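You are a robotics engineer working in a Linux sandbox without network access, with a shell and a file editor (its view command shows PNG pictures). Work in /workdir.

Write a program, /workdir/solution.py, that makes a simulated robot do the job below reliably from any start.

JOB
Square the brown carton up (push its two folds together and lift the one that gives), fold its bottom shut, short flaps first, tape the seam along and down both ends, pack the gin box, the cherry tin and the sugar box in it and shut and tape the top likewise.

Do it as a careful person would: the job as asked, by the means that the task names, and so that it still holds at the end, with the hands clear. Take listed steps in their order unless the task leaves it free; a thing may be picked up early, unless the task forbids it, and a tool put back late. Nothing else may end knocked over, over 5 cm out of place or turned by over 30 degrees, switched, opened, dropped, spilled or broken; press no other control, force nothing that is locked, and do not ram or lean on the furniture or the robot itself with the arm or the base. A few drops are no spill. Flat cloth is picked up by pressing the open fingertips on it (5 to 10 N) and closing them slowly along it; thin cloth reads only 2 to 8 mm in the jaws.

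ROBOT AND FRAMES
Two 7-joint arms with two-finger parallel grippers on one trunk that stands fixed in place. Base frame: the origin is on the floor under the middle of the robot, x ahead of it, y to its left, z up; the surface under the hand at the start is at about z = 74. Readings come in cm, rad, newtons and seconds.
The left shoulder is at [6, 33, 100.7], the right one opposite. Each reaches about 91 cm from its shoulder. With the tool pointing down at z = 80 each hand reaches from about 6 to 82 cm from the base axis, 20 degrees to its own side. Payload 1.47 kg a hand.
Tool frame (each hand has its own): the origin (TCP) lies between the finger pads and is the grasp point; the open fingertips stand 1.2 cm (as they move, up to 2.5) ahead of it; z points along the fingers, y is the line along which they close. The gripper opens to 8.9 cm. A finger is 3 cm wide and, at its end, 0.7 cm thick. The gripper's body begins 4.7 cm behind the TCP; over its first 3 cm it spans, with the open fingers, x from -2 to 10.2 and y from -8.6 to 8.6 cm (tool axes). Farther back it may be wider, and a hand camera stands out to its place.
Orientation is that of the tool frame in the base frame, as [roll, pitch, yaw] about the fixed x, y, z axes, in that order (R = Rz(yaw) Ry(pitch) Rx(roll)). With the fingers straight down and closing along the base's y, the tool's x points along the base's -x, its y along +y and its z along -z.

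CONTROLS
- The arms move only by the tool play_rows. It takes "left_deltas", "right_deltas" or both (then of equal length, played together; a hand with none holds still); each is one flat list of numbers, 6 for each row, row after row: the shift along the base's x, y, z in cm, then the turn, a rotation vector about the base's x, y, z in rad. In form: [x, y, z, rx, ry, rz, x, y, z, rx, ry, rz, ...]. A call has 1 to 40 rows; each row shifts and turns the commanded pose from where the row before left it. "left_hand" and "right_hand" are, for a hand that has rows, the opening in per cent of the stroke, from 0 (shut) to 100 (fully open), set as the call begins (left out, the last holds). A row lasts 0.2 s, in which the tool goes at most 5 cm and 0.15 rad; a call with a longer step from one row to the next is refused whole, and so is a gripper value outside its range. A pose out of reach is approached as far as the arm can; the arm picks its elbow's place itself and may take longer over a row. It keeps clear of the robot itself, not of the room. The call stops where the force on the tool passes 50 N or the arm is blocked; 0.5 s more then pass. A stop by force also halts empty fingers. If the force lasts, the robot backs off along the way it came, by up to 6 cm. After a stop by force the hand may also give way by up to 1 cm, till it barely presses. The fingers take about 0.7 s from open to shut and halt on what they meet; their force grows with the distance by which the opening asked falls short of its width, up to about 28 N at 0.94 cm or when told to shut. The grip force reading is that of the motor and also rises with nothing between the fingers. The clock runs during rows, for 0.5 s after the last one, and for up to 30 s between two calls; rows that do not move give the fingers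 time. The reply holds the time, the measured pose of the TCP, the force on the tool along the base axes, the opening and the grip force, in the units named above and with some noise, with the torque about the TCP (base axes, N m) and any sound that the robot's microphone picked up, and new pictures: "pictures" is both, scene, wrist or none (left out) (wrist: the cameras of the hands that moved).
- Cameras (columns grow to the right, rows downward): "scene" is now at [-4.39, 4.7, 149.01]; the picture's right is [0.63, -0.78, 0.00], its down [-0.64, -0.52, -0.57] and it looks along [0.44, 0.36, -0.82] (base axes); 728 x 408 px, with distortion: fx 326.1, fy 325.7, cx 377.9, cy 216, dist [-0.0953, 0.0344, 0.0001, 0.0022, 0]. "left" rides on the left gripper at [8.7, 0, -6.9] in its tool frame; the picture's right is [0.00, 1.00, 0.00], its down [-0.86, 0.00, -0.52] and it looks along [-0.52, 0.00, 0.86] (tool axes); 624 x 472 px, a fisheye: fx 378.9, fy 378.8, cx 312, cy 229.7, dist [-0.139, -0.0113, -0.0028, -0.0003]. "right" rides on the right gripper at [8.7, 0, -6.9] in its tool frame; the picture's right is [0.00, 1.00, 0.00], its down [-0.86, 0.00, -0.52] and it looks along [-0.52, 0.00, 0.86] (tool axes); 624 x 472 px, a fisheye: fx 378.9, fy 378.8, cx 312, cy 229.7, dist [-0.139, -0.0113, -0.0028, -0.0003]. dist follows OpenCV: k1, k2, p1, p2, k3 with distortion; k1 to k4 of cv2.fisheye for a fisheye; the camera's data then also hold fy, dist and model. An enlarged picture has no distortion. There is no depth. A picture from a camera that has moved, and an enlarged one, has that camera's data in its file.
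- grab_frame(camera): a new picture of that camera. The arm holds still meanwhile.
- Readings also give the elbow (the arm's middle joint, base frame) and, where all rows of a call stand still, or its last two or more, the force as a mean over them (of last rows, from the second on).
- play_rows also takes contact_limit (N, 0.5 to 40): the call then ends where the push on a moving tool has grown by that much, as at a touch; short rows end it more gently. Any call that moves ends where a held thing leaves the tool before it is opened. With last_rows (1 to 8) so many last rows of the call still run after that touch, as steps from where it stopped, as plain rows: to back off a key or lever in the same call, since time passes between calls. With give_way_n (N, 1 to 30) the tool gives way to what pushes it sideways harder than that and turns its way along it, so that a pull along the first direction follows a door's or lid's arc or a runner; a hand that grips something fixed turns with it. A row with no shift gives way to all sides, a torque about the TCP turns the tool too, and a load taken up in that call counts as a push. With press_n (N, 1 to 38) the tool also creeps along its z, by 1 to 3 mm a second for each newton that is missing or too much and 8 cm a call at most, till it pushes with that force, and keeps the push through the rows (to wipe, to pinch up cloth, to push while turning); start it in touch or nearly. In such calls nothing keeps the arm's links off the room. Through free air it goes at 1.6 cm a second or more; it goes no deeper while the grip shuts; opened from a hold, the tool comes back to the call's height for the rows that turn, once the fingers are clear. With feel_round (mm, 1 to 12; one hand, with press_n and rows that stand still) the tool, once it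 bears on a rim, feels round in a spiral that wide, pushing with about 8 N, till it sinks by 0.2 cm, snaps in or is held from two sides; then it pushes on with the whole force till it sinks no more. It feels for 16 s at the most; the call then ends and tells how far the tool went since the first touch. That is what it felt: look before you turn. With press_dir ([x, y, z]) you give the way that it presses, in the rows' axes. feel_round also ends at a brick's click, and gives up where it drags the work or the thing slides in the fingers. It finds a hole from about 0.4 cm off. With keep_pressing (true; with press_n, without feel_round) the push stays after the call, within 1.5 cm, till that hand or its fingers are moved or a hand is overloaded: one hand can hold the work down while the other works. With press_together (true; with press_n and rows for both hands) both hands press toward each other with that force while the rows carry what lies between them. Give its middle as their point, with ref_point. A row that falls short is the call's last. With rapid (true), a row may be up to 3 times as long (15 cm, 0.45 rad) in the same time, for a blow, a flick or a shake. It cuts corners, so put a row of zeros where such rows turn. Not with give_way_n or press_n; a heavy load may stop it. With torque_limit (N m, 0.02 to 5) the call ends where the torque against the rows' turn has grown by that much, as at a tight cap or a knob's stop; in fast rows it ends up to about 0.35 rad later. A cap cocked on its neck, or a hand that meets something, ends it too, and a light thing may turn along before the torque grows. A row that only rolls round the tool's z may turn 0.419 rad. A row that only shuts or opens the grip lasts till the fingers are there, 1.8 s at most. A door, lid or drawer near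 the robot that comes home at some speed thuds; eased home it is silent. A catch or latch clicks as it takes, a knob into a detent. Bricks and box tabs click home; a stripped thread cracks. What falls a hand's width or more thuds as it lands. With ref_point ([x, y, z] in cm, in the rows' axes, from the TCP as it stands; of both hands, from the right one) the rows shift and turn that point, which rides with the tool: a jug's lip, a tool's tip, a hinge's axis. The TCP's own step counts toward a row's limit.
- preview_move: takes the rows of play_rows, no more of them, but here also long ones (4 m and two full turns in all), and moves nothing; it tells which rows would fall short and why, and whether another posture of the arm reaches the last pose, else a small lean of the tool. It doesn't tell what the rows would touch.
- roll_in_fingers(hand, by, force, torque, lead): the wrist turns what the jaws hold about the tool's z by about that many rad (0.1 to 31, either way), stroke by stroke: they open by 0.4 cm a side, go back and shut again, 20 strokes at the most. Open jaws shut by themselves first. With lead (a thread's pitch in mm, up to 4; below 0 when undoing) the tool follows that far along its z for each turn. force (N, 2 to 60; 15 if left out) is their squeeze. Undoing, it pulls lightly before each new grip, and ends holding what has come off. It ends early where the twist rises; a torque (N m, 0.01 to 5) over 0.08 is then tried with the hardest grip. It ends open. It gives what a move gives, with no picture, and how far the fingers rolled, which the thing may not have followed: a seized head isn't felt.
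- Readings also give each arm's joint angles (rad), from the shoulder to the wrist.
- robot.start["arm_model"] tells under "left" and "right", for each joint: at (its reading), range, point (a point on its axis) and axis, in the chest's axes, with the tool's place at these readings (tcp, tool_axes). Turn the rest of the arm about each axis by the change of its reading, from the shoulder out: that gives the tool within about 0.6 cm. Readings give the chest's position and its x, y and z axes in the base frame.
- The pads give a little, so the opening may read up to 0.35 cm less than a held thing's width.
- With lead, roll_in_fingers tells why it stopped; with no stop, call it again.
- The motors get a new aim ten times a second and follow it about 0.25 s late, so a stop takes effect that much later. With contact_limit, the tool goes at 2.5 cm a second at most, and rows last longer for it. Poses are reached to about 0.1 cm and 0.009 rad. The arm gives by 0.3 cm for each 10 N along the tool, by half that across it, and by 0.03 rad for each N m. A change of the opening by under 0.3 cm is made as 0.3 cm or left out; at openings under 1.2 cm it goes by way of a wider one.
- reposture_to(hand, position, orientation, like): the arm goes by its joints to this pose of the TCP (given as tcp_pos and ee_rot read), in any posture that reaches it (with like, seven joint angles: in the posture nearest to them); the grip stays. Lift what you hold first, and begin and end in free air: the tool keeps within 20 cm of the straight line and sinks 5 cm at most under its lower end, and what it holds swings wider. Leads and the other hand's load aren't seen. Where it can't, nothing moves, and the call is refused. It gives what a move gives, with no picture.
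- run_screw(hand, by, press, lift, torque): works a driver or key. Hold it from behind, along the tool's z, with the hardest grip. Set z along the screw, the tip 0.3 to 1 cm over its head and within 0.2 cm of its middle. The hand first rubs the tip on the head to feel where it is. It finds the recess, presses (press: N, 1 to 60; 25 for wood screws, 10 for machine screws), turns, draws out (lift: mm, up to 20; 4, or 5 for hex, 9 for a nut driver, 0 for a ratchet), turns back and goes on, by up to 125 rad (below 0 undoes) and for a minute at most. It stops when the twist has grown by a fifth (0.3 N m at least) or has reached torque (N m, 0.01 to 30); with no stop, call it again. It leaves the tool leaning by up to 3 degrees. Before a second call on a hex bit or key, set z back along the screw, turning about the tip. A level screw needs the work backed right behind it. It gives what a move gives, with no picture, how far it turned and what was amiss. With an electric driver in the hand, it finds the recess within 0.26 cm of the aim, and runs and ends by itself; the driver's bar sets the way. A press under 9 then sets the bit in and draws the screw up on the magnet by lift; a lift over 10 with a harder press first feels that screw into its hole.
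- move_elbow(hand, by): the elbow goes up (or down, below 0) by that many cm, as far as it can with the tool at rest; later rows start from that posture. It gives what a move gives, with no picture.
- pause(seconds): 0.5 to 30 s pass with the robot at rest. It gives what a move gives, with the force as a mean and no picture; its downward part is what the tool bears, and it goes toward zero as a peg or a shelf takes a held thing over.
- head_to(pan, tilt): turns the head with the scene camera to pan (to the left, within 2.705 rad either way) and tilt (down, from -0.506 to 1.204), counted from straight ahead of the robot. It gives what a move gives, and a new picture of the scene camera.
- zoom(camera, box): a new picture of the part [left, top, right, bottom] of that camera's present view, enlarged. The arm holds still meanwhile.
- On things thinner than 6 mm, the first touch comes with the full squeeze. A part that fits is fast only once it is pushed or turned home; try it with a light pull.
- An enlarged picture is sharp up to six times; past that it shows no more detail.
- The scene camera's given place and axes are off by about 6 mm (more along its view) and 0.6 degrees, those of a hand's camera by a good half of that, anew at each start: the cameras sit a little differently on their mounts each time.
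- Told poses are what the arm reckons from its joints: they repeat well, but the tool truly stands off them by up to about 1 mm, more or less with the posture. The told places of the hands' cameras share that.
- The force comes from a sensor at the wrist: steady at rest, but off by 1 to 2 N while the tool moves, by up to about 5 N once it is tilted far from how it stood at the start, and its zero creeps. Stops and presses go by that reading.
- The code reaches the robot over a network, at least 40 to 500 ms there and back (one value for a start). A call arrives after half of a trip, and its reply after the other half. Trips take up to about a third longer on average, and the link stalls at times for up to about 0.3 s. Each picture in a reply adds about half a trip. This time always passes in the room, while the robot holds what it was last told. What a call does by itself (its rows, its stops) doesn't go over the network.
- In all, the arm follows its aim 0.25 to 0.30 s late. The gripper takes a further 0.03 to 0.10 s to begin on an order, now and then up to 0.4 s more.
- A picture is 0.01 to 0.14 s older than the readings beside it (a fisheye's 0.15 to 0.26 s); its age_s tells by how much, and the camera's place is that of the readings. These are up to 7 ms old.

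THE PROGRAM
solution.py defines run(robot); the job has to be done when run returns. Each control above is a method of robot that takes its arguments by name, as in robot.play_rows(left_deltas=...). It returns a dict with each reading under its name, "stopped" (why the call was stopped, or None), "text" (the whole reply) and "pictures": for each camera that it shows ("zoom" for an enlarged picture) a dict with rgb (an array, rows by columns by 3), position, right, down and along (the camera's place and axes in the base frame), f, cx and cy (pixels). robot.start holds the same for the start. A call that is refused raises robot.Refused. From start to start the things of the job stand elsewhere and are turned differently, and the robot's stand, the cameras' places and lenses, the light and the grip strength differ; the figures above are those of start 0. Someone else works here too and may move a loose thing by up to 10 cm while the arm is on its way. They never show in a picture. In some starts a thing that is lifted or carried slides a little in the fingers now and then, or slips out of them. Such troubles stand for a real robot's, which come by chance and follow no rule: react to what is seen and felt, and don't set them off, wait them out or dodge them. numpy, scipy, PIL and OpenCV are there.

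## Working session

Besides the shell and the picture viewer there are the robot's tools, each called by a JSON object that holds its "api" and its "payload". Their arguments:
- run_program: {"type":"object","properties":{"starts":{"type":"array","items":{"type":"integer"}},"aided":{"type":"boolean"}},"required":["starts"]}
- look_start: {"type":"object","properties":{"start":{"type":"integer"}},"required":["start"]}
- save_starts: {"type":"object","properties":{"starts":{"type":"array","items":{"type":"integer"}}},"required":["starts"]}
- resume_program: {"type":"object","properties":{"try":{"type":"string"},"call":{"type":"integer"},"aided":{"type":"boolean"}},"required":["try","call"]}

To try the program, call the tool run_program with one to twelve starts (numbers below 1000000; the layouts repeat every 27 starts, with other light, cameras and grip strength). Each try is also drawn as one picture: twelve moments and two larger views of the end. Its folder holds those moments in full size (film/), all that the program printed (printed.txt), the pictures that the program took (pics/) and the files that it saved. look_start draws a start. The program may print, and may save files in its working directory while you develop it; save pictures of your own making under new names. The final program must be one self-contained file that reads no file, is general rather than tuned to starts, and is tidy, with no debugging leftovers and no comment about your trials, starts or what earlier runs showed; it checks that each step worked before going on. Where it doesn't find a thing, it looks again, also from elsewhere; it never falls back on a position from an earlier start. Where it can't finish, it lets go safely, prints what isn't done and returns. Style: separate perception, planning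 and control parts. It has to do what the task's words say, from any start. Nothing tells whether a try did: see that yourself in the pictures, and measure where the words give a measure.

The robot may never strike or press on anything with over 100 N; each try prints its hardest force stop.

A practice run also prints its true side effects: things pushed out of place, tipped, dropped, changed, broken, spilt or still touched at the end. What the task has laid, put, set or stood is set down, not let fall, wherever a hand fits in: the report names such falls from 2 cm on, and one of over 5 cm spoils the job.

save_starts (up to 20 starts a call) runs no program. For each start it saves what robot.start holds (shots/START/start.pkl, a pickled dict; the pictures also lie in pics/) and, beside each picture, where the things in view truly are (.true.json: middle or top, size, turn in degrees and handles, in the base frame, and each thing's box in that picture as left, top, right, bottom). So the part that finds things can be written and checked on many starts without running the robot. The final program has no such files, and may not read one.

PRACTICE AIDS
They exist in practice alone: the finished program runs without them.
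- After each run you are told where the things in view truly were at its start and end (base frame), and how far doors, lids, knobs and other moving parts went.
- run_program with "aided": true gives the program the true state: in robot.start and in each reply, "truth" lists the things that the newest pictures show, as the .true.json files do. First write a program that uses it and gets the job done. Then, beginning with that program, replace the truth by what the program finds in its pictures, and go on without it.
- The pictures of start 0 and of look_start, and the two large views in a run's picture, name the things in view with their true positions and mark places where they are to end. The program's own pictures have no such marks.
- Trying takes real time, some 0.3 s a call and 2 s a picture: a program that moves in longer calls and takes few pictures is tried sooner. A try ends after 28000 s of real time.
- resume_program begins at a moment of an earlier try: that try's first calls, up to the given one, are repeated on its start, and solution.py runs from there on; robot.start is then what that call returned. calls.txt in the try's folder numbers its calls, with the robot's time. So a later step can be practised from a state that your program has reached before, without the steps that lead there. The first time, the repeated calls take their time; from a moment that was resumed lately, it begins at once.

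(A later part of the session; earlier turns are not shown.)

{"api": "run_program", "payload": {"starts": [0,1,2,3,4,5,6,8,9,10,11,12], "aided": true}}

```text
start 0: the program ran to its end; ended at 8 s after 4 calls; force stops 0; side effects: none; picture: runs/030_start0/film.png
truly, at the start (base frame, cm): brown carton middle [39.5, 23.5, 74.2], turned -70.0 degrees; gin box middle [53.4, 53.3, 75.7], turned -89.0 degrees; brown carton inside top [35.4, 21.9, 82.3], turned -70.0 degrees; cherry tin middle [39.7, 45.9, 76.0], turned -32.0 degrees; sugar box middle [62.4, 52.1, 75.7], turned -66.0 degrees; brown carton back wall middle [45.1, 8.5, 75.1], turned to 178.0 degrees (shut 90.0, open 0.0); brown carton back top flap middle [53.7, 11.7, 75.1], turned to 0.0 degrees (shut 90.0, open 0.0); brown carton back bottom flap middle [36.5, 5.3, 75.1], turned to 0.0 degrees (shut 90.0, open 0.0); brown carton left bottom flap middle [29.9, 24.2, 74.8], turned to 0.0 degrees (shut 90.0, open 0.0); brown carton left wall middle [38.1, 27.2, 74.8], turned to 2.0 degrees (shut 90.0, open 0.0); brown carton front top flap middle [48.1, 26.6, 74.2], turned to 0.0 degrees (shut 90.0, open 0.0); brown carton front bottom flap middle [31.0, 20.3, 74.2], turned to 0.0 degrees (shut 90.0, open 0.0); red tape gun middle [53.2, -12.4, 76.9], turned -11.0 degrees; brown carton left top flap middle [46.3, 30.3, 74.8], turned to 0.0 degrees (shut 90.0, open 0.0)
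truly, at the end (base frame, cm): brown carton middle [39.5, 23.5, 74.2], turned -70.0 degrees; gin box middle [53.4, 53.3, 75.7], turned -89.0 degrees; brown carton inside top [35.4, 21.9, 82.3], turned -70.0 degrees; cherry tin middle [39.7, 45.9, 76.0], turned -32.0 degrees; sugar box middle [62.4, 52.1, 75.7], turned -66.0 degrees; brown carton left bottom flap middle [29.9, 24.2, 74.8], turned to 0.0 degrees (shut 90.0, open 0.0); brown carton left wall middle [38.1, 27.2, 74.8], turned to 2.0 degrees (shut 90.0, open 0.0); brown carton front bottom flap middle [31.0, 20.3, 74.2], turned to 0.0 degrees (shut 90.0, open 0.0)
truly, parts that move: brown carton back wall turns from 90 (shut) to 0 (open) degrees: 178 at the start, 178 to 178 on the way, 178 at the end; brown carton back top flap turns from 90 (shut) to 0 (open) degrees: 0 at the start, 0 to 0 on the way, 0 at the end; brown carton back bottom flap turns from 90 (shut) to 0 (open) degrees: 0 at the start, 0 to 0 on the way, 0 at the end; brown carton left bottom flap turns from 90 (shut) to 0 (open) degrees: 0 at the start, 0 to 0 on the way, 0 at the end; brown carton left wall turns from 90 (shut) to 0 (open) degrees: 2 at the start, 2 to 2 on the way, 2 at the end; brown carton front top flap turns from 90 (shut) to 0 (open) degrees: 0 at the start, 0 to 0 on the way, 0 at the end; brown carton front bottom flap turns from 90 (shut) to 0 (open) degrees: 0 at the start, 0 to 0 on the way, 0 at the end; brown carton left top flap turns from 90 (shut) to 0 (open) degrees: 0 at the start, 0 to 0 on the way, 0 at the end

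start 1: the program ran to its end; ended at 11 s after 4 calls; force stops 0; side effects: none; picture: runs/030_start1/film.png
truly, at the start (base frame, cm): gin box middle [70.4, 43.6, 75.7], turned -52.0 degrees; brown carton inside top [53.3, 11.3, 82.3], turned -90.0 degrees; cherry tin middle [77.1, 29.9, 76.0], turned -77.0 degrees; sugar box middle [48.4, 37.8, 75.7], turned -109.0 degrees; brown carton back wall middle [57.8, -4.7, 75.1], turned to 178.0 degrees (shut 90.0, open 0.0); brown carton back bottom flap middle [48.6, -4.7, 75.1], turned to 0.0 degrees (shut 90.0, open 0.0); brown carton back top flap middle [66.9, -4.7, 75.1], turned to 0.0 degrees (shut 90.0, open 0.0); brown carton front bottom flap middle [48.6, 11.3, 74.2], turned to 0.0 degrees (shut 90.0, open 0.0); brown carton left wall middle [57.7, 15.3, 74.8], turned to 2.0 degrees (shut 90.0, open 0.0); brown carton left bottom flap middle [49.0, 15.3, 74.8], turned to 0.0 degrees (shut 90.0, open 0.0); brown carton front top flap middle [66.9, 11.3, 74.2], turned to 0.0 degrees (shut 90.0, open 0.0); brown carton left top flap middle [66.5, 15.3, 74.8], turned to 0.0 degrees (shut 90.0, open 0.0); red tape gun middle [61.9, -24.2, 76.9], turned 0.0 degrees
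truly, at the end (base frame, cm): gin box middle [70.4, 43.6, 75.7], turned -52.0 degrees; brown carton inside top [53.3, 11.3, 82.3], turned -90.0 degrees; cherry tin middle [77.1, 29.9, 76.0], turned -77.0 degrees; sugar box middle [48.4, 37.8, 75.7], turned -109.0 degrees
truly, parts that move: brown carton back wall turns from 90 (shut) to 0 (open) degrees: 178 at the start, 178 to 178 on the way, 178 at the end; brown carton back bottom flap turns from 90 (shut) to 0 (open) degrees: 0 at the start, 0 to 0 on the way, 0 at the end; brown carton back top flap turns from 90 (shut) to 0 (open) degrees: 0 at the start, 0 to 0 on the way, 0 at the end; brown carton front bottom flap turns from 90 (shut) to 0 (open) degrees: 0 at the start, 0 to 0 on the way, 0 at the end; brown carton left wall turns from 90 (shut) to 0 (open) degrees: 2 at the start, 2 to 2 on the way, 2 at the end; brown carton left bottom flap turns from 90 (shut) to 0 (open) degrees: 0 at the start, 0 to 0 on the way, 0 at the end; brown carton front top flap turns from 90 (shut) to 0 (open) degrees: 0 at the start, 0 to 0 on the way, 0 at the end; brown carton left top flap turns from 90 (shut) to 0 (open) degrees: 0 at the start, 0 to 0 on the way, 0 at the end

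start 2: the program ran to its end; ended at 11 s after 4 calls; force stops 0; side effects: none; picture: runs/030_start2/film.png
truly, at the start (base frame, cm): brown carton middle [56.7, 10.7, 74.2], turned -97.0 degrees; gin box middle [69.2, 39.9, 75.7], turned 172.0 degrees; brown carton inside top [52.3, 11.2, 82.3], turned -97.0 degrees; cherry tin middle [54.4, 35.3, 76.0], turned 61.0 degrees; sugar box middle [44.2, 34.0, 75.7], turned -68.0 degrees; brown carton back bottom flap middle [45.6, -4.0, 75.1], turned to 0.0 degrees (shut 90.0, open 0.0); brown carton back wall middle [54.7, -5.2, 75.1], turned to 178.0 degrees (shut 90.0, open 0.0); brown carton back top flap middle [63.7, -6.4, 75.1], turned to 0.0 degrees (shut 90.0, open 0.0); brown carton front bottom flap middle [47.6, 11.8, 74.2], turned to 0.0 degrees (shut 90.0, open 0.0); brown carton left bottom flap middle [48.5, 15.7, 74.8], turned to 0.0 degrees (shut 90.0, open 0.0); brown carton left wall middle [57.2, 14.6, 74.8], turned to 2.0 degrees (shut 90.0, open 0.0); red tape gun middle [61.3, -26.1, 76.9], turned 5.0 degrees; brown carton front top flap middle [65.7, 9.5, 74.2], turned to 0.0 degrees (shut 90.0, open 0.0); brown carton left top flap middle [65.9, 13.5, 74.8], turned to 0.0 degrees (shut 90.0, open 0.0)
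truly, at the end (base frame, cm): brown carton middle [56.7, 10.7, 74.2], turned -97.0 degrees; gin box middle [69.2, 39.9, 75.7], turned 172.0 degrees; brown carton inside top [52.3, 11.2, 82.3], turned -97.0 degrees; cherry tin middle [54.4, 35.3, 76.0], turned 61.0 degrees; sugar box middle [44.2, 34.0, 75.7], turned -68.0 degrees
truly, parts that move: brown carton back bottom flap turns from 90 (shut) to 0 (open) degrees: 0 at the start, 0 to 0 on the way, 0 at the end; brown carton back wall turns from 90 (shut) to 0 (open) degrees: 178 at the start, 178 to 178 on the way, 178 at the end; brown carton back top flap turns from 90 (shut) to 0 (open) degrees: 0 at the start, 0 to 0 on the way, 0 at the end; brown carton front bottom flap turns from 90 (shut) to 0 (open) degrees: 0 at the start, 0 to 0 on the way, 0 at the end; brown carton left bottom flap turns from 90 (shut) to 0 (open) degrees: 0 at the start, 0 to 0 on the way, 0 at the end; brown carton left wall turns from 90 (shut) to 0 (open) degrees: 2 at the start, 2 to 2 on the way, 2 at the end; brown carton front top flap turns from 90 (shut) to 0 (open) degrees: 0 at the start, 0 to 0 on the way, 0 at the end; brown carton left top flap turns from 90 (shut) to 0 (open) degrees: 0 at the start, 0 to 0 on the way, 0 at the end

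start 3: the program ran to its end; ended at 8 s after 4 calls; force stops 0; side effects: none; picture: runs/030_start3/film.png
truly, at the start (base frame, cm): brown carton middle [49.2, 23.5, 74.2], turned -85.0 degrees; gin box middle [68.7, 42.1, 75.7], turned -120.0 degrees; brown carton inside top [44.7, 23.1, 82.3], turned -85.0 degrees; cherry tin middle [44.6, 50.3, 76.0], turned 150.0 degrees; sugar box middle [52.0, 41.1, 75.7], turned -178.0 degrees; brown carton back bottom flap middle [41.4, 6.8, 75.1], turned to 0.0 degrees (shut 90.0, open 0.0); brown carton back wall middle [50.5, 7.6, 75.1], turned to 178.0 degrees (shut 90.0, open 0.0); brown carton back top flap middle [59.6, 8.3, 75.1], turned to 0.0 degrees (shut 90.0, open 0.0); brown carton front bottom flap middle [40.1, 22.7, 74.2], turned to 0.0 degrees (shut 90.0, open 0.0); brown carton left bottom flap middle [40.1, 26.8, 74.8], turned to 0.0 degrees (shut 90.0, open 0.0); brown carton left wall middle [48.9, 27.5, 74.8], turned to 2.0 degrees (shut 90.0, open 0.0); brown carton front top flap middle [58.3, 24.2, 74.2], turned to 0.0 degrees (shut 90.0, open 0.0); brown carton left top flap middle [57.6, 28.2, 74.8], turned to 0.0 degrees (shut 90.0, open 0.0)
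truly, at the end (base frame, cm): brown carton middle [49.2, 23.5, 74.2], turned -85.0 degrees; gin box middle [68.7, 42.1, 75.7], turned -120.0 degrees; brown carton inside top [44.7, 23.1, 82.3], turned -85.0 degrees; cherry tin middle [44.6, 50.3, 76.0], turned 150.0 degrees; sugar box middle [52.0, 41.1, 75.7], turned -178.0 degrees; brown carton left bottom flap middle [40.1, 26.8, 74.8], turned to 0.0 degrees (shut 90.0, open 0.0)
truly, parts that move: brown carton back bottom flap turns from 90 (shut) to 0 (open) degrees: 0 at the start, 0 to 0 on the way, 0 at the end; brown carton back wall turns from 90 (shut) to 0 (open) degrees: 178 at the start, 178 to 178 on the way, 178 at the end; brown carton back top flap turns from 90 (shut) to 0 (open) degrees: 0 at the start, 0 to 0 on the way, 0 at the end; brown carton front bottom flap turns from 90 (shut) to 0 (open) degrees: 0 at the start, 0 to 0 on the way, 0 at the end; brown carton left bottom flap turns from 90 (shut) to 0 (open) degrees: 0 at the start, 0 to 0 on the way, 0 at the end; brown carton left wall turns from 90 (shut) to 0 (open) degrees: 2 at the start, 2 to 2 on the way, 2 at the end; brown carton front top flap turns from 90 (shut) to 0 (open) degrees: 0 at the start, 0 to 0 on the way, 0 at the end; brown carton left top flap turns from 90 (shut) to 0 (open) degrees: 0 at the start, 0 to 0 on the way, 0 at the end

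start 4: the program ran to its end; ended at 9 s after 4 calls; force stops 0; side effects: none; picture: runs/030_start4/film.png
truly, at the start (base frame, cm): brown carton middle [60.7, 13.1, 74.2], turned -116.0 degrees; gin box middle [64.6, 34.8, 75.7], turned 17.0 degrees; brown carton inside top [56.7, 15.1, 82.3], turned -116.0 degrees; cherry tin middle [65.5, 46.1, 76.0], turned 95.0 degrees; sugar box middle [44.1, 42.2, 75.7], turned 45.0 degrees; brown carton back bottom flap middle [45.5, 2.7, 75.1], turned to 0.0 degrees (shut 90.0, open 0.0); brown carton right bottom flap middle [44.1, -1.1, 74.5], turned to -0.0 degrees (shut 90.0, open 0.0); brown carton back wall middle [53.7, -1.3, 75.1], turned to 178.0 degrees (shut 90.0, open 0.0); brown carton back top flap middle [61.9, -5.2, 75.1], turned to 0.0 degrees (shut 90.0, open 0.0); brown carton front bottom flap middle [52.5, 17.1, 74.2], turned to 0.0 degrees (shut 90.0, open 0.0); brown carton left bottom flap middle [54.6, 20.6, 74.8], turned to 0.0 degrees (shut 90.0, open 0.0); brown carton left wall middle [62.4, 16.7, 74.8], turned to 2.0 degrees (shut 90.0, open 0.0); brown carton front top flap middle [68.9, 9.2, 74.2], turned to 0.0 degrees (shut 90.0, open 0.0); red tape gun middle [62.7, -20.4, 76.9], turned 10.0 degrees; brown carton left top flap middle [70.3, 12.9, 74.8], turned to 0.0 degrees (shut 90.0, open 0.0)
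truly, at the end (base frame, cm): brown carton middle [60.7, 13.1, 74.2], turned -116.0 degrees; gin box middle [64.6, 34.8, 75.7], turned 17.0 degrees; brown carton inside top [56.7, 15.1, 82.3], turned -116.0 degrees; cherry tin middle [65.5, 46.1, 76.0], turned 95.0 degrees; sugar box middle [44.1, 42.2, 75.7], turned 45.0 degrees
truly, parts that move: brown carton back bottom flap turns from 90 (shut) to 0 (open) degrees: 0 at the start, 0 to 0 on the way, 0 at the end; brown carton right bottom flap turns from 90 (shut) to 0 (open) degrees: -0 at the start, -0 to -0 on the way, -0 at the end; brown carton back wall turns from 90 (shut) to 0 (open) degrees: 178 at the start, 178 to 178 on the way, 178 at the end; brown carton back top flap turns from 90 (shut) to 0 (open) degrees: 0 at the start, 0 to 0 on the way, 0 at the end; brown carton front bottom flap turns from 90 (shut) to 0 (open) degrees: 0 at the start, 0 to 0 on the way, 0 at the end; brown carton left bottom flap turns from 90 (shut) to 0 (open) degrees: 0 at the start, 0 to 0 on the way, 0 at the end; brown carton left wall turns from 90 (shut) to 0 (open) degrees: 2 at the start, 2 to 2 on the way, 2 at the end; brown carton front top flap turns from 90 (shut) to 0 (open) degrees: 0 at the start, 0 to 0 on the way, 0 at the end

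start 5: the program ran to its end; ended at 10 s after 4 calls; force stops 0; side effects: none; picture: runs/030_start5/film.png
truly, at the start (base frame, cm): brown carton middle [51.1, 7.3, 74.2], turned -78.0 degrees; gin box middle [66.4, 32.5, 75.7], turned 91.0 degrees; brown carton inside top [46.7, 6.4, 82.3], turned -78.0 degrees; cherry tin middle [50.6, 28.6, 76.0], turned 68.0 degrees; sugar box middle [50.4, 39.0, 75.7], turned -62.0 degrees; brown carton back bottom flap middle [45.5, -10.3, 75.1], turned to 0.0 degrees (shut 90.0, open 0.0); brown carton back wall middle [54.5, -8.3, 75.1], turned to 178.0 degrees (shut 90.0, open 0.0); brown carton front bottom flap middle [42.2, 5.4, 74.2], turned to 0.0 degrees (shut 90.0, open 0.0); brown carton left bottom flap middle [41.7, 9.4, 74.8], turned to 0.0 degrees (shut 90.0, open 0.0); brown carton left wall middle [50.2, 11.2, 74.8], turned to 2.0 degrees (shut 90.0, open 0.0); brown carton back top flap middle [63.4, -6.4, 75.1], turned to 0.0 degrees (shut 90.0, open 0.0); brown carton front top flap middle [60.0, 9.3, 74.2], turned to 0.0 degrees (shut 90.0, open 0.0); brown carton left top flap middle [58.8, 13.1, 74.8], turned to 0.0 degrees (shut 90.0, open 0.0); red tape gun middle [66.6, -25.7, 76.9], turned -17.0 degrees
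truly, at the end (base frame, cm): brown carton middle [51.1, 7.3, 74.2], turned -78.0 degrees; gin box middle [66.4, 32.5, 75.7], turned 91.0 degrees; brown carton inside top [46.7, 6.4, 82.3], turned -78.0 degrees; cherry tin middle [50.6, 28.6, 76.0], turned 68.0 degrees; sugar box middle [50.4, 39.0, 75.7], turned -62.0 degrees
truly, parts that move: brown carton back bottom flap turns from 90 (shut) to 0 (open) degrees: 0 at the start, 0 to 0 on the way, 0 at the end; brown carton back wall turns from 90 (shut) to 0 (open) degrees: 178 at the start, 178 to 178 on the way, 178 at the end; brown carton front bottom flap turns from 90 (shut) to 0 (open) degrees: 0 at the start, 0 to 0 on the way, 0 at the end; brown carton left bottom flap turns from 90 (shut) to 0 (open) degrees: 0 at the start, 0 to 0 on the way, 0 at the end; brown carton left wall turns from 90 (shut) to 0 (open) degrees: 2 at the start, 2 to 2 on the way, 2 at the end; brown carton back top flap turns from 90 (shut) to 0 (open) degrees: 0 at the start, 0 to 0 on the way, 0 at the end; brown carton front top flap turns from 90 (shut) to 0 (open) degrees: 0 at the start, 0 to 0 on the way, 0 at the end; brown carton left top flap turns from 90 (shut) to 0 (open) degrees: 0 at the start, 0 to 0 on the way, 0 at the end

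start 6: the program ran to its end; ended at 9 s after 4 calls; force stops 0; side effects: none; picture: runs/030_start6/film.png
truly, at the start (base frame, cm): brown carton middle [50.6, 10.9, 74.2], turned -59.0 degrees; gin box middle [60.0, 31.0, 75.7], turned -2.0 degrees; brown carton inside top [46.8, 8.6, 82.3], turned -59.0 degrees; cherry tin middle [59.0, 40.6, 76.0], turned 140.0 degrees; sugar box middle [47.4, 34.4, 75.7], turned 101.0 degrees; brown carton front bottom flap middle [42.7, 6.2, 74.2], turned to 0.0 degrees (shut 90.0, open 0.0); brown carton back bottom flap middle [50.9, -7.5, 75.1], turned to 0.0 degrees (shut 90.0, open 0.0); brown carton left bottom flap middle [41.0, 9.9, 74.8], turned to 0.0 degrees (shut 90.0, open 0.0); brown carton back wall middle [58.8, -2.8, 75.1], turned to 178.0 degrees (shut 90.0, open 0.0); brown carton left wall middle [48.5, 14.4, 74.8], turned to 2.0 degrees (shut 90.0, open 0.0); brown carton front top flap middle [58.4, 15.6, 74.2], turned to 0.0 degrees (shut 90.0, open 0.0); brown carton left top flap middle [56.1, 18.8, 74.8], turned to 0.0 degrees (shut 90.0, open 0.0); brown carton back top flap middle [66.6, 1.8, 75.1], turned to 0.0 degrees (shut 90.0, open 0.0); red tape gun middle [58.2, -27.5, 76.9], turned 11.0 degrees
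truly, at the end (base frame, cm): brown carton middle [50.6, 10.9, 74.2], turned -59.0 degrees; gin box middle [60.0, 31.0, 75.7], turned -2.0 degrees; brown carton inside top [46.8, 8.6, 82.3], turned -59.0 degrees; cherry tin middle [59.0, 40.6, 76.0], turned 140.0 degrees; sugar box middle [47.4, 34.4, 75.7], turned 101.0 degrees
truly, parts that move: brown carton front bottom flap turns from 90 (shut) to 0 (open) degrees: 0 at the start, 0 to 0 on the way, 0 at the end; brown carton back bottom flap turns from 90 (shut) to 0 (open) degrees: 0 at the start, 0 to 0 on the way, 0 at the end; brown carton left bottom flap turns from 90 (shut) to 0 (open) degrees: 0 at the start, 0 to 0 on the way, 0 at the end; brown carton back wall turns from 90 (shut) to 0 (open) degrees: 178 at the start, 178 to 178 on the way, 178 at the end; brown carton left wall turns from 90 (shut) to 0 (open) degrees: 2 at the start, 2 to 2 on the way, 2 at the end; brown carton front top flap turns from 90 (shut) to 0 (open) degrees: 0 at the start, 0 to 0 on the way, 0 at the end; brown carton left top flap turns from 90 (shut) to 0 (open) degrees: 0 at the start, 0 to 0 on the way, 0 at the end; brown carton back top flap turns from 90 (shut) to 0 (open) degrees: 0 at the start, 0 to 0 on the way, 0 at the end

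start 8: the program ran to its end; ended at 10 s after 4 calls; force stops 0; side effects: none; picture: runs/030_start8/film.png
truly, at the start (base frame, cm): brown carton middle [60.0, 9.6, 74.2], turned -77.0 degrees; gin box middle [80.4, 40.0, 75.7], turned -167.0 degrees; brown carton inside top [55.7, 8.6, 82.3], turned -77.0 degrees; cherry tin middle [60.0, 41.6, 76.0], turned -78.0 degrees; sugar box middle [55.6, 29.9, 75.7], turned -20.0 degrees; brown carton back bottom flap middle [54.8, -8.1, 75.1], turned to 0.0 degrees (shut 90.0, open 0.0); brown carton back wall middle [63.7, -6.0, 75.1], turned to 178.0 degrees (shut 90.0, open 0.0); brown carton front bottom flap middle [51.1, 7.5, 74.2], turned to 0.0 degrees (shut 90.0, open 0.0); brown carton left bottom flap middle [50.6, 11.5, 74.8], turned to 0.0 degrees (shut 90.0, open 0.0); brown carton left wall middle [59.1, 13.5, 74.8], turned to 2.0 degrees (shut 90.0, open 0.0); brown carton back top flap middle [72.5, -3.9, 75.1], turned to 0.0 degrees (shut 90.0, open 0.0); red tape gun middle [67.2, -24.7, 76.9], turned -9.0 degrees; brown carton front top flap middle [68.9, 11.7, 74.2], turned to 0.0 degrees (shut 90.0, open 0.0); brown carton left top flap middle [67.6, 15.5, 74.8], turned to 0.0 degrees (shut 90.0, open 0.0)
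truly, at the end (base frame, cm): brown carton middle [60.0, 9.6, 74.2], turned -77.0 degrees; gin box middle [80.4, 40.0, 75.7], turned -167.0 degrees; brown carton inside top [55.7, 8.6, 82.3], turned -77.0 degrees; cherry tin middle [60.0, 41.6, 76.0], turned -78.0 degrees; sugar box middle [55.6, 29.9, 75.7], turned -20.0 degrees
truly, parts that move: brown carton back bottom flap turns from 90 (shut) to 0 (open) degrees: 0 at the start, 0 to 0 on the way, 0 at the end; brown carton back wall turns from 90 (shut) to 0 (open) degrees: 178 at the start, 178 to 178 on the way, 178 at the end; brown carton front bottom flap turns from 90 (shut) to 0 (open) degrees: 0 at the start, 0 to 0 on the way, 0 at the end; brown carton left bottom flap turns from 90 (shut) to 0 (open) degrees: 0 at the start, 0 to 0 on the way, 0 at the end; brown carton left wall turns from 90 (shut) to 0 (open) degrees: 2 at the start, 2 to 2 on the way, 2 at the end; brown carton back top flap turns from 90 (shut) to 0 (open) degrees: 0 at the start, 0 to 0 on the way, 0 at the end; brown carton front top flap turns from 90 (shut) to 0 (open) degrees: 0 at the start, 0 to 0 on the way, 0 at the end; brown carton left top flap turns from 90 (shut) to 0 (open) degrees: 0 at the start, 0 to 0 on the way, 0 at the end

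start 9: the program ran to its end; ended at 10 s after 4 calls; force stops 0; side effects: none; picture: runs/030_start9/film.png
truly, at the start (base frame, cm): gin box middle [65.4, 31.1, 75.7], turned -21.0 degrees; brown carton inside top [59.9, 10.3, 82.3], turned -100.0 degrees; cherry tin middle [55.7, 41.2, 76.0], turned -155.0 degrees; sugar box middle [51.5, 30.5, 75.7], turned 89.0 degrees; brown carton back bottom flap middle [52.4, -4.5, 75.1], turned to 0.0 degrees (shut 90.0, open 0.0); brown carton back wall middle [61.4, -6.2, 75.1], turned to 178.0 degrees (shut 90.0, open 0.0); brown carton front bottom flap middle [55.3, 11.2, 74.2], turned to 0.0 degrees (shut 90.0, open 0.0); brown carton left bottom flap middle [56.4, 15.1, 74.8], turned to 0.0 degrees (shut 90.0, open 0.0); brown carton left wall middle [65.0, 13.5, 74.8], turned to 2.0 degrees (shut 90.0, open 0.0); brown carton back top flap middle [70.3, -7.8, 75.1], turned to 0.0 degrees (shut 90.0, open 0.0); brown carton front top flap middle [73.2, 7.9, 74.2], turned to 0.0 degrees (shut 90.0, open 0.0); brown carton left top flap middle [73.6, 11.9, 74.8], turned to 0.0 degrees (shut 90.0, open 0.0)
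truly, at the end (base frame, cm): gin box middle [65.4, 31.1, 75.7], turned -21.0 degrees; brown carton inside top [59.9, 10.3, 82.3], turned -100.0 degrees; cherry tin middle [55.7, 41.2, 76.0], turned -155.0 degrees; sugar box middle [51.5, 30.5, 75.7], turned 89.0 degrees
truly, parts that move: brown carton back bottom flap turns from 90 (shut) to 0 (open) degrees: 0 at the start, 0 to 0 on the way, 0 at the end; brown carton back wall turns from 90 (shut) to 0 (open) degrees: 178 at the start, 178 to 178 on the way, 178 at the end; brown carton front bottom flap turns from 90 (shut) to 0 (open) degrees: 0 at the start, 0 to 0 on the way, 0 at the end; brown carton left bottom flap turns from 90 (shut) to 0 (open) degrees: 0 at the start, 0 to 0 on the way, 0 at the end; brown carton left wall turns from 90 (shut) to 0 (open) degrees: 2 at the start, 2 to 2 on the way, 2 at the end; brown carton back top flap turns from 90 (shut) to 0 (open) degrees: 0 at the start, 0 to 0 on the way, 0 at the end; brown carton front top flap turns from 90 (shut) to 0 (open) degrees: 0 at the start, 0 to 0 on the way, 0 at the end; brown carton left top flap turns from 90 (shut) to 0 (open) degrees: 0 at the start, 0 to 0 on the way, 0 at the end

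start 10: the program ran to its end; ended at 9 s after 4 calls; force stops 0; side effects: none; picture: runs/030_start10/film.png
truly, at the start (base frame, cm): gin box middle [68.8, 40.5, 75.7], turned -85.0 degrees; brown carton inside top [52.3, 16.0, 82.3], turned -90.0 degrees; cherry tin middle [53.2, 38.8, 76.0], turned -162.0 degrees; sugar box middle [77.9, 41.8, 75.7], turned -80.0 degrees; brown carton back bottom flap middle [47.7, 0.0, 75.1], turned to 0.0 degrees (shut 90.0, open 0.0); brown carton back wall middle [56.8, 0.0, 75.1], turned to 178.0 degrees (shut 90.0, open 0.0); brown carton back top flap middle [65.9, 0.0, 75.1], turned to 0.0 degrees (shut 90.0, open 0.0); brown carton front bottom flap middle [47.7, 16.0, 74.2], turned to 0.0 degrees (shut 90.0, open 0.0); brown carton left bottom flap middle [48.1, 20.0, 74.8], turned to 0.0 degrees (shut 90.0, open 0.0); brown carton left wall middle [56.8, 20.0, 74.8], turned to 2.0 degrees (shut 90.0, open 0.0); red tape gun middle [61.7, -21.8, 76.9], turned -2.0 degrees; brown carton front top flap middle [65.9, 16.0, 74.2], turned to 0.0 degrees (shut 90.0, open 0.0); brown carton left top flap middle [65.5, 20.0, 74.8], turned to 0.0 degrees (shut 90.0, open 0.0)
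truly, at the end (base frame, cm): gin box middle [68.8, 40.5, 75.7], turned -85.0 degrees; brown carton inside top [52.3, 16.0, 82.3], turned -90.0 degrees; cherry tin middle [53.2, 38.8, 76.0], turned -162.0 degrees; sugar box middle [77.9, 41.8, 75.7], turned -80.0 degrees
truly, parts that move: brown carton back bottom flap turns from 90 (shut) to 0 (open) degrees: 0 at the start, 0 to 0 on the way, 0 at the end; brown carton back wall turns from 90 (shut) to 0 (open) degrees: 178 at the start, 178 to 178 on the way, 178 at the end; brown carton back top flap turns from 90 (shut) to 0 (open) degrees: 0 at the start, 0 to 0 on the way, 0 at the end; brown carton front bottom flap turns from 90 (shut) to 0 (open) degrees: 0 at the start, 0 to 0 on the way, 0 at the end; brown carton left bottom flap turns from 90 (shut) to 0 (open) degrees: 0 at the start, 0 to 0 on the way, 0 at the end; brown carton left wall turns from 90 (shut) to 0 (open) degrees: 2 at the start, 2 to 2 on the way, 2 at the end; brown carton front top flap turns from 90 (shut) to 0 (open) degrees: 0 at the start, 0 to 0 on the way, 0 at the end; brown carton left top flap turns from 90 (shut) to 0 (open) degrees: 0 at the start, 0 to 0 on the way, 0 at the end

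start 11: the program ran to its end; ended at 10 s after 4 calls; force stops 0; side effects: none; picture: runs/030_start11/film.png
truly, at the start (base frame, cm): gin box middle [68.6, 40.5, 75.7], turned -122.0 degrees; brown carton inside top [56.7, 18.9, 82.3], turned -96.0 degrees; cherry tin middle [55.1, 37.9, 76.0], turned 75.0 degrees; sugar box middle [43.1, 39.7, 75.7], turned 179.0 degrees; brown carton back bottom flap middle [50.3, 3.5, 75.1], turned to 0.0 degrees (shut 90.0, open 0.0); brown carton back wall middle [59.3, 2.5, 75.1], turned to 178.0 degrees (shut 90.0, open 0.0); brown carton front bottom flap middle [52.0, 19.4, 74.2], turned to 0.0 degrees (shut 90.0, open 0.0); brown carton left bottom flap middle [52.9, 23.4, 74.8], turned to 0.0 degrees (shut 90.0, open 0.0); brown carton left wall middle [61.6, 22.4, 74.8], turned to 2.0 degrees (shut 90.0, open 0.0); brown carton back top flap middle [68.4, 1.5, 75.1], turned to 0.0 degrees (shut 90.0, open 0.0)
truly, at the end (base frame, cm): gin box middle [68.6, 40.5, 75.7], turned -122.0 degrees; brown carton inside top [56.7, 18.9, 82.3], turned -96.0 degrees; cherry tin middle [55.1, 37.9, 76.0], turned 75.0 degrees; sugar box middle [43.1, 39.7, 75.7], turned 179.0 degrees
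truly, parts that move: brown carton back bottom flap turns from 90 (shut) to 0 (open) degrees: 0 at the start, 0 to 0 on the way, 0 at the end; brown carton back wall turns from 90 (shut) to 0 (open) degrees: 178 at the start, 178 to 178 on the way, 178 at the end; brown carton front bottom flap turns from 90 (shut) to 0 (open) degrees: 0 at the start, 0 to 0 on the way, 0 at the end; brown carton left bottom flap turns from 90 (shut) to 0 (open) degrees: 0 at the start, 0 to 0 on the way, 0 at the end; brown carton left wall turns from 90 (shut) to 0 (open) degrees: 2 at the start, 2 to 2 on the way, 2 at the end; brown carton back top flap turns from 90 (shut) to 0 (open) degrees: 0 at the start, 0 to 0 on the way, 0 at the end

start 12: the program ran to its end; ended at 8 s after 4 calls; force stops 0; side effects: none; picture: runs/030_start12/film.png
truly, at the start (base frame, cm): brown carton middle [52.2, 12.6, 74.2], turned -74.0 degrees; gin box middle [65.3, 41.5, 75.7], turned -49.0 degrees; brown carton inside top [47.9, 11.4, 82.3], turned -74.0 degrees; cherry tin middle [52.6, 45.6, 76.0], turned -25.0 degrees; sugar box middle [40.8, 34.6, 75.7], turned 135.0 degrees; brown carton back bottom flap middle [47.8, -5.3, 75.1], turned to 0.0 degrees (shut 90.0, open 0.0); brown carton front bottom flap middle [43.4, 10.1, 74.2], turned to 0.0 degrees (shut 90.0, open 0.0); brown carton left bottom flap middle [42.7, 14.1, 74.8], turned to 0.0 degrees (shut 90.0, open 0.0); brown carton back wall middle [56.6, -2.8, 75.1], turned to 178.0 degrees (shut 90.0, open 0.0); brown carton left wall middle [51.1, 16.5, 74.8], turned to 2.0 degrees (shut 90.0, open 0.0); brown carton back top flap middle [65.4, -0.3, 75.1], turned to 0.0 degrees (shut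 90.0, open 0.0); brown carton front top flap middle [61.0, 15.1, 74.2], turned to 0.0 degrees (shut 90.0, open 0.0); brown carton left top flap middle [59.5, 18.9, 74.8], turned to 0.0 degrees (shut 90.0, open 0.0); red tape gun middle [58.4, -22.8, 76.9], turned -7.0 degrees; leaflet middle [87.3, 3.2, 87.3], turned -87.0 degrees
truly, at the end (base frame, cm): brown carton middle [52.2, 12.6, 74.2], turned -74.0 degrees; gin box middle [65.3, 41.5, 75.7], turned -49.0 degrees; brown carton inside top [47.9, 11.4, 82.3], turned -74.0 degrees; cherry tin middle [52.6, 45.6, 76.0], turned -25.0 degrees; sugar box middle [40.8, 34.6, 75.7], turned 135.0 degrees
truly, parts that move: brown carton back bottom flap turns from 90 (shut) to 0 (open) degrees: 0 at the start, 0 to 0 on the way, 0 at the end; brown carton front bottom flap turns from 90 (shut) to 0 (open) degrees: 0 at the start, 0 to 0 on the way, 0 at the end; brown carton left bottom flap turns from 90 (shut) to 0 (open) degrees: 0 at the start, 0 to 0 on the way, 0 at the end; brown carton back wall turns from 90 (shut) to 0 (open) degrees: 178 at the start, 178 to 178 on the way, 178 at the end; brown carton left wall turns from 90 (shut) to 0 (open) degrees: 2 at the start, 2 to 2 on the way, 2 at the end; brown carton back top flap turns from 90 (shut) to 0 (open) degrees: 0 at the start, 0 to 0 on the way, 0 at the end; brown carton front top flap turns from 90 (shut) to 0 (open) degrees: 0 at the start, 0 to 0 on the way, 0 at the end; brown carton left top flap turns from 90 (shut) to 0 (open) degrees: 0 at the start, 0 to 0 on the way, 0 at the end
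```

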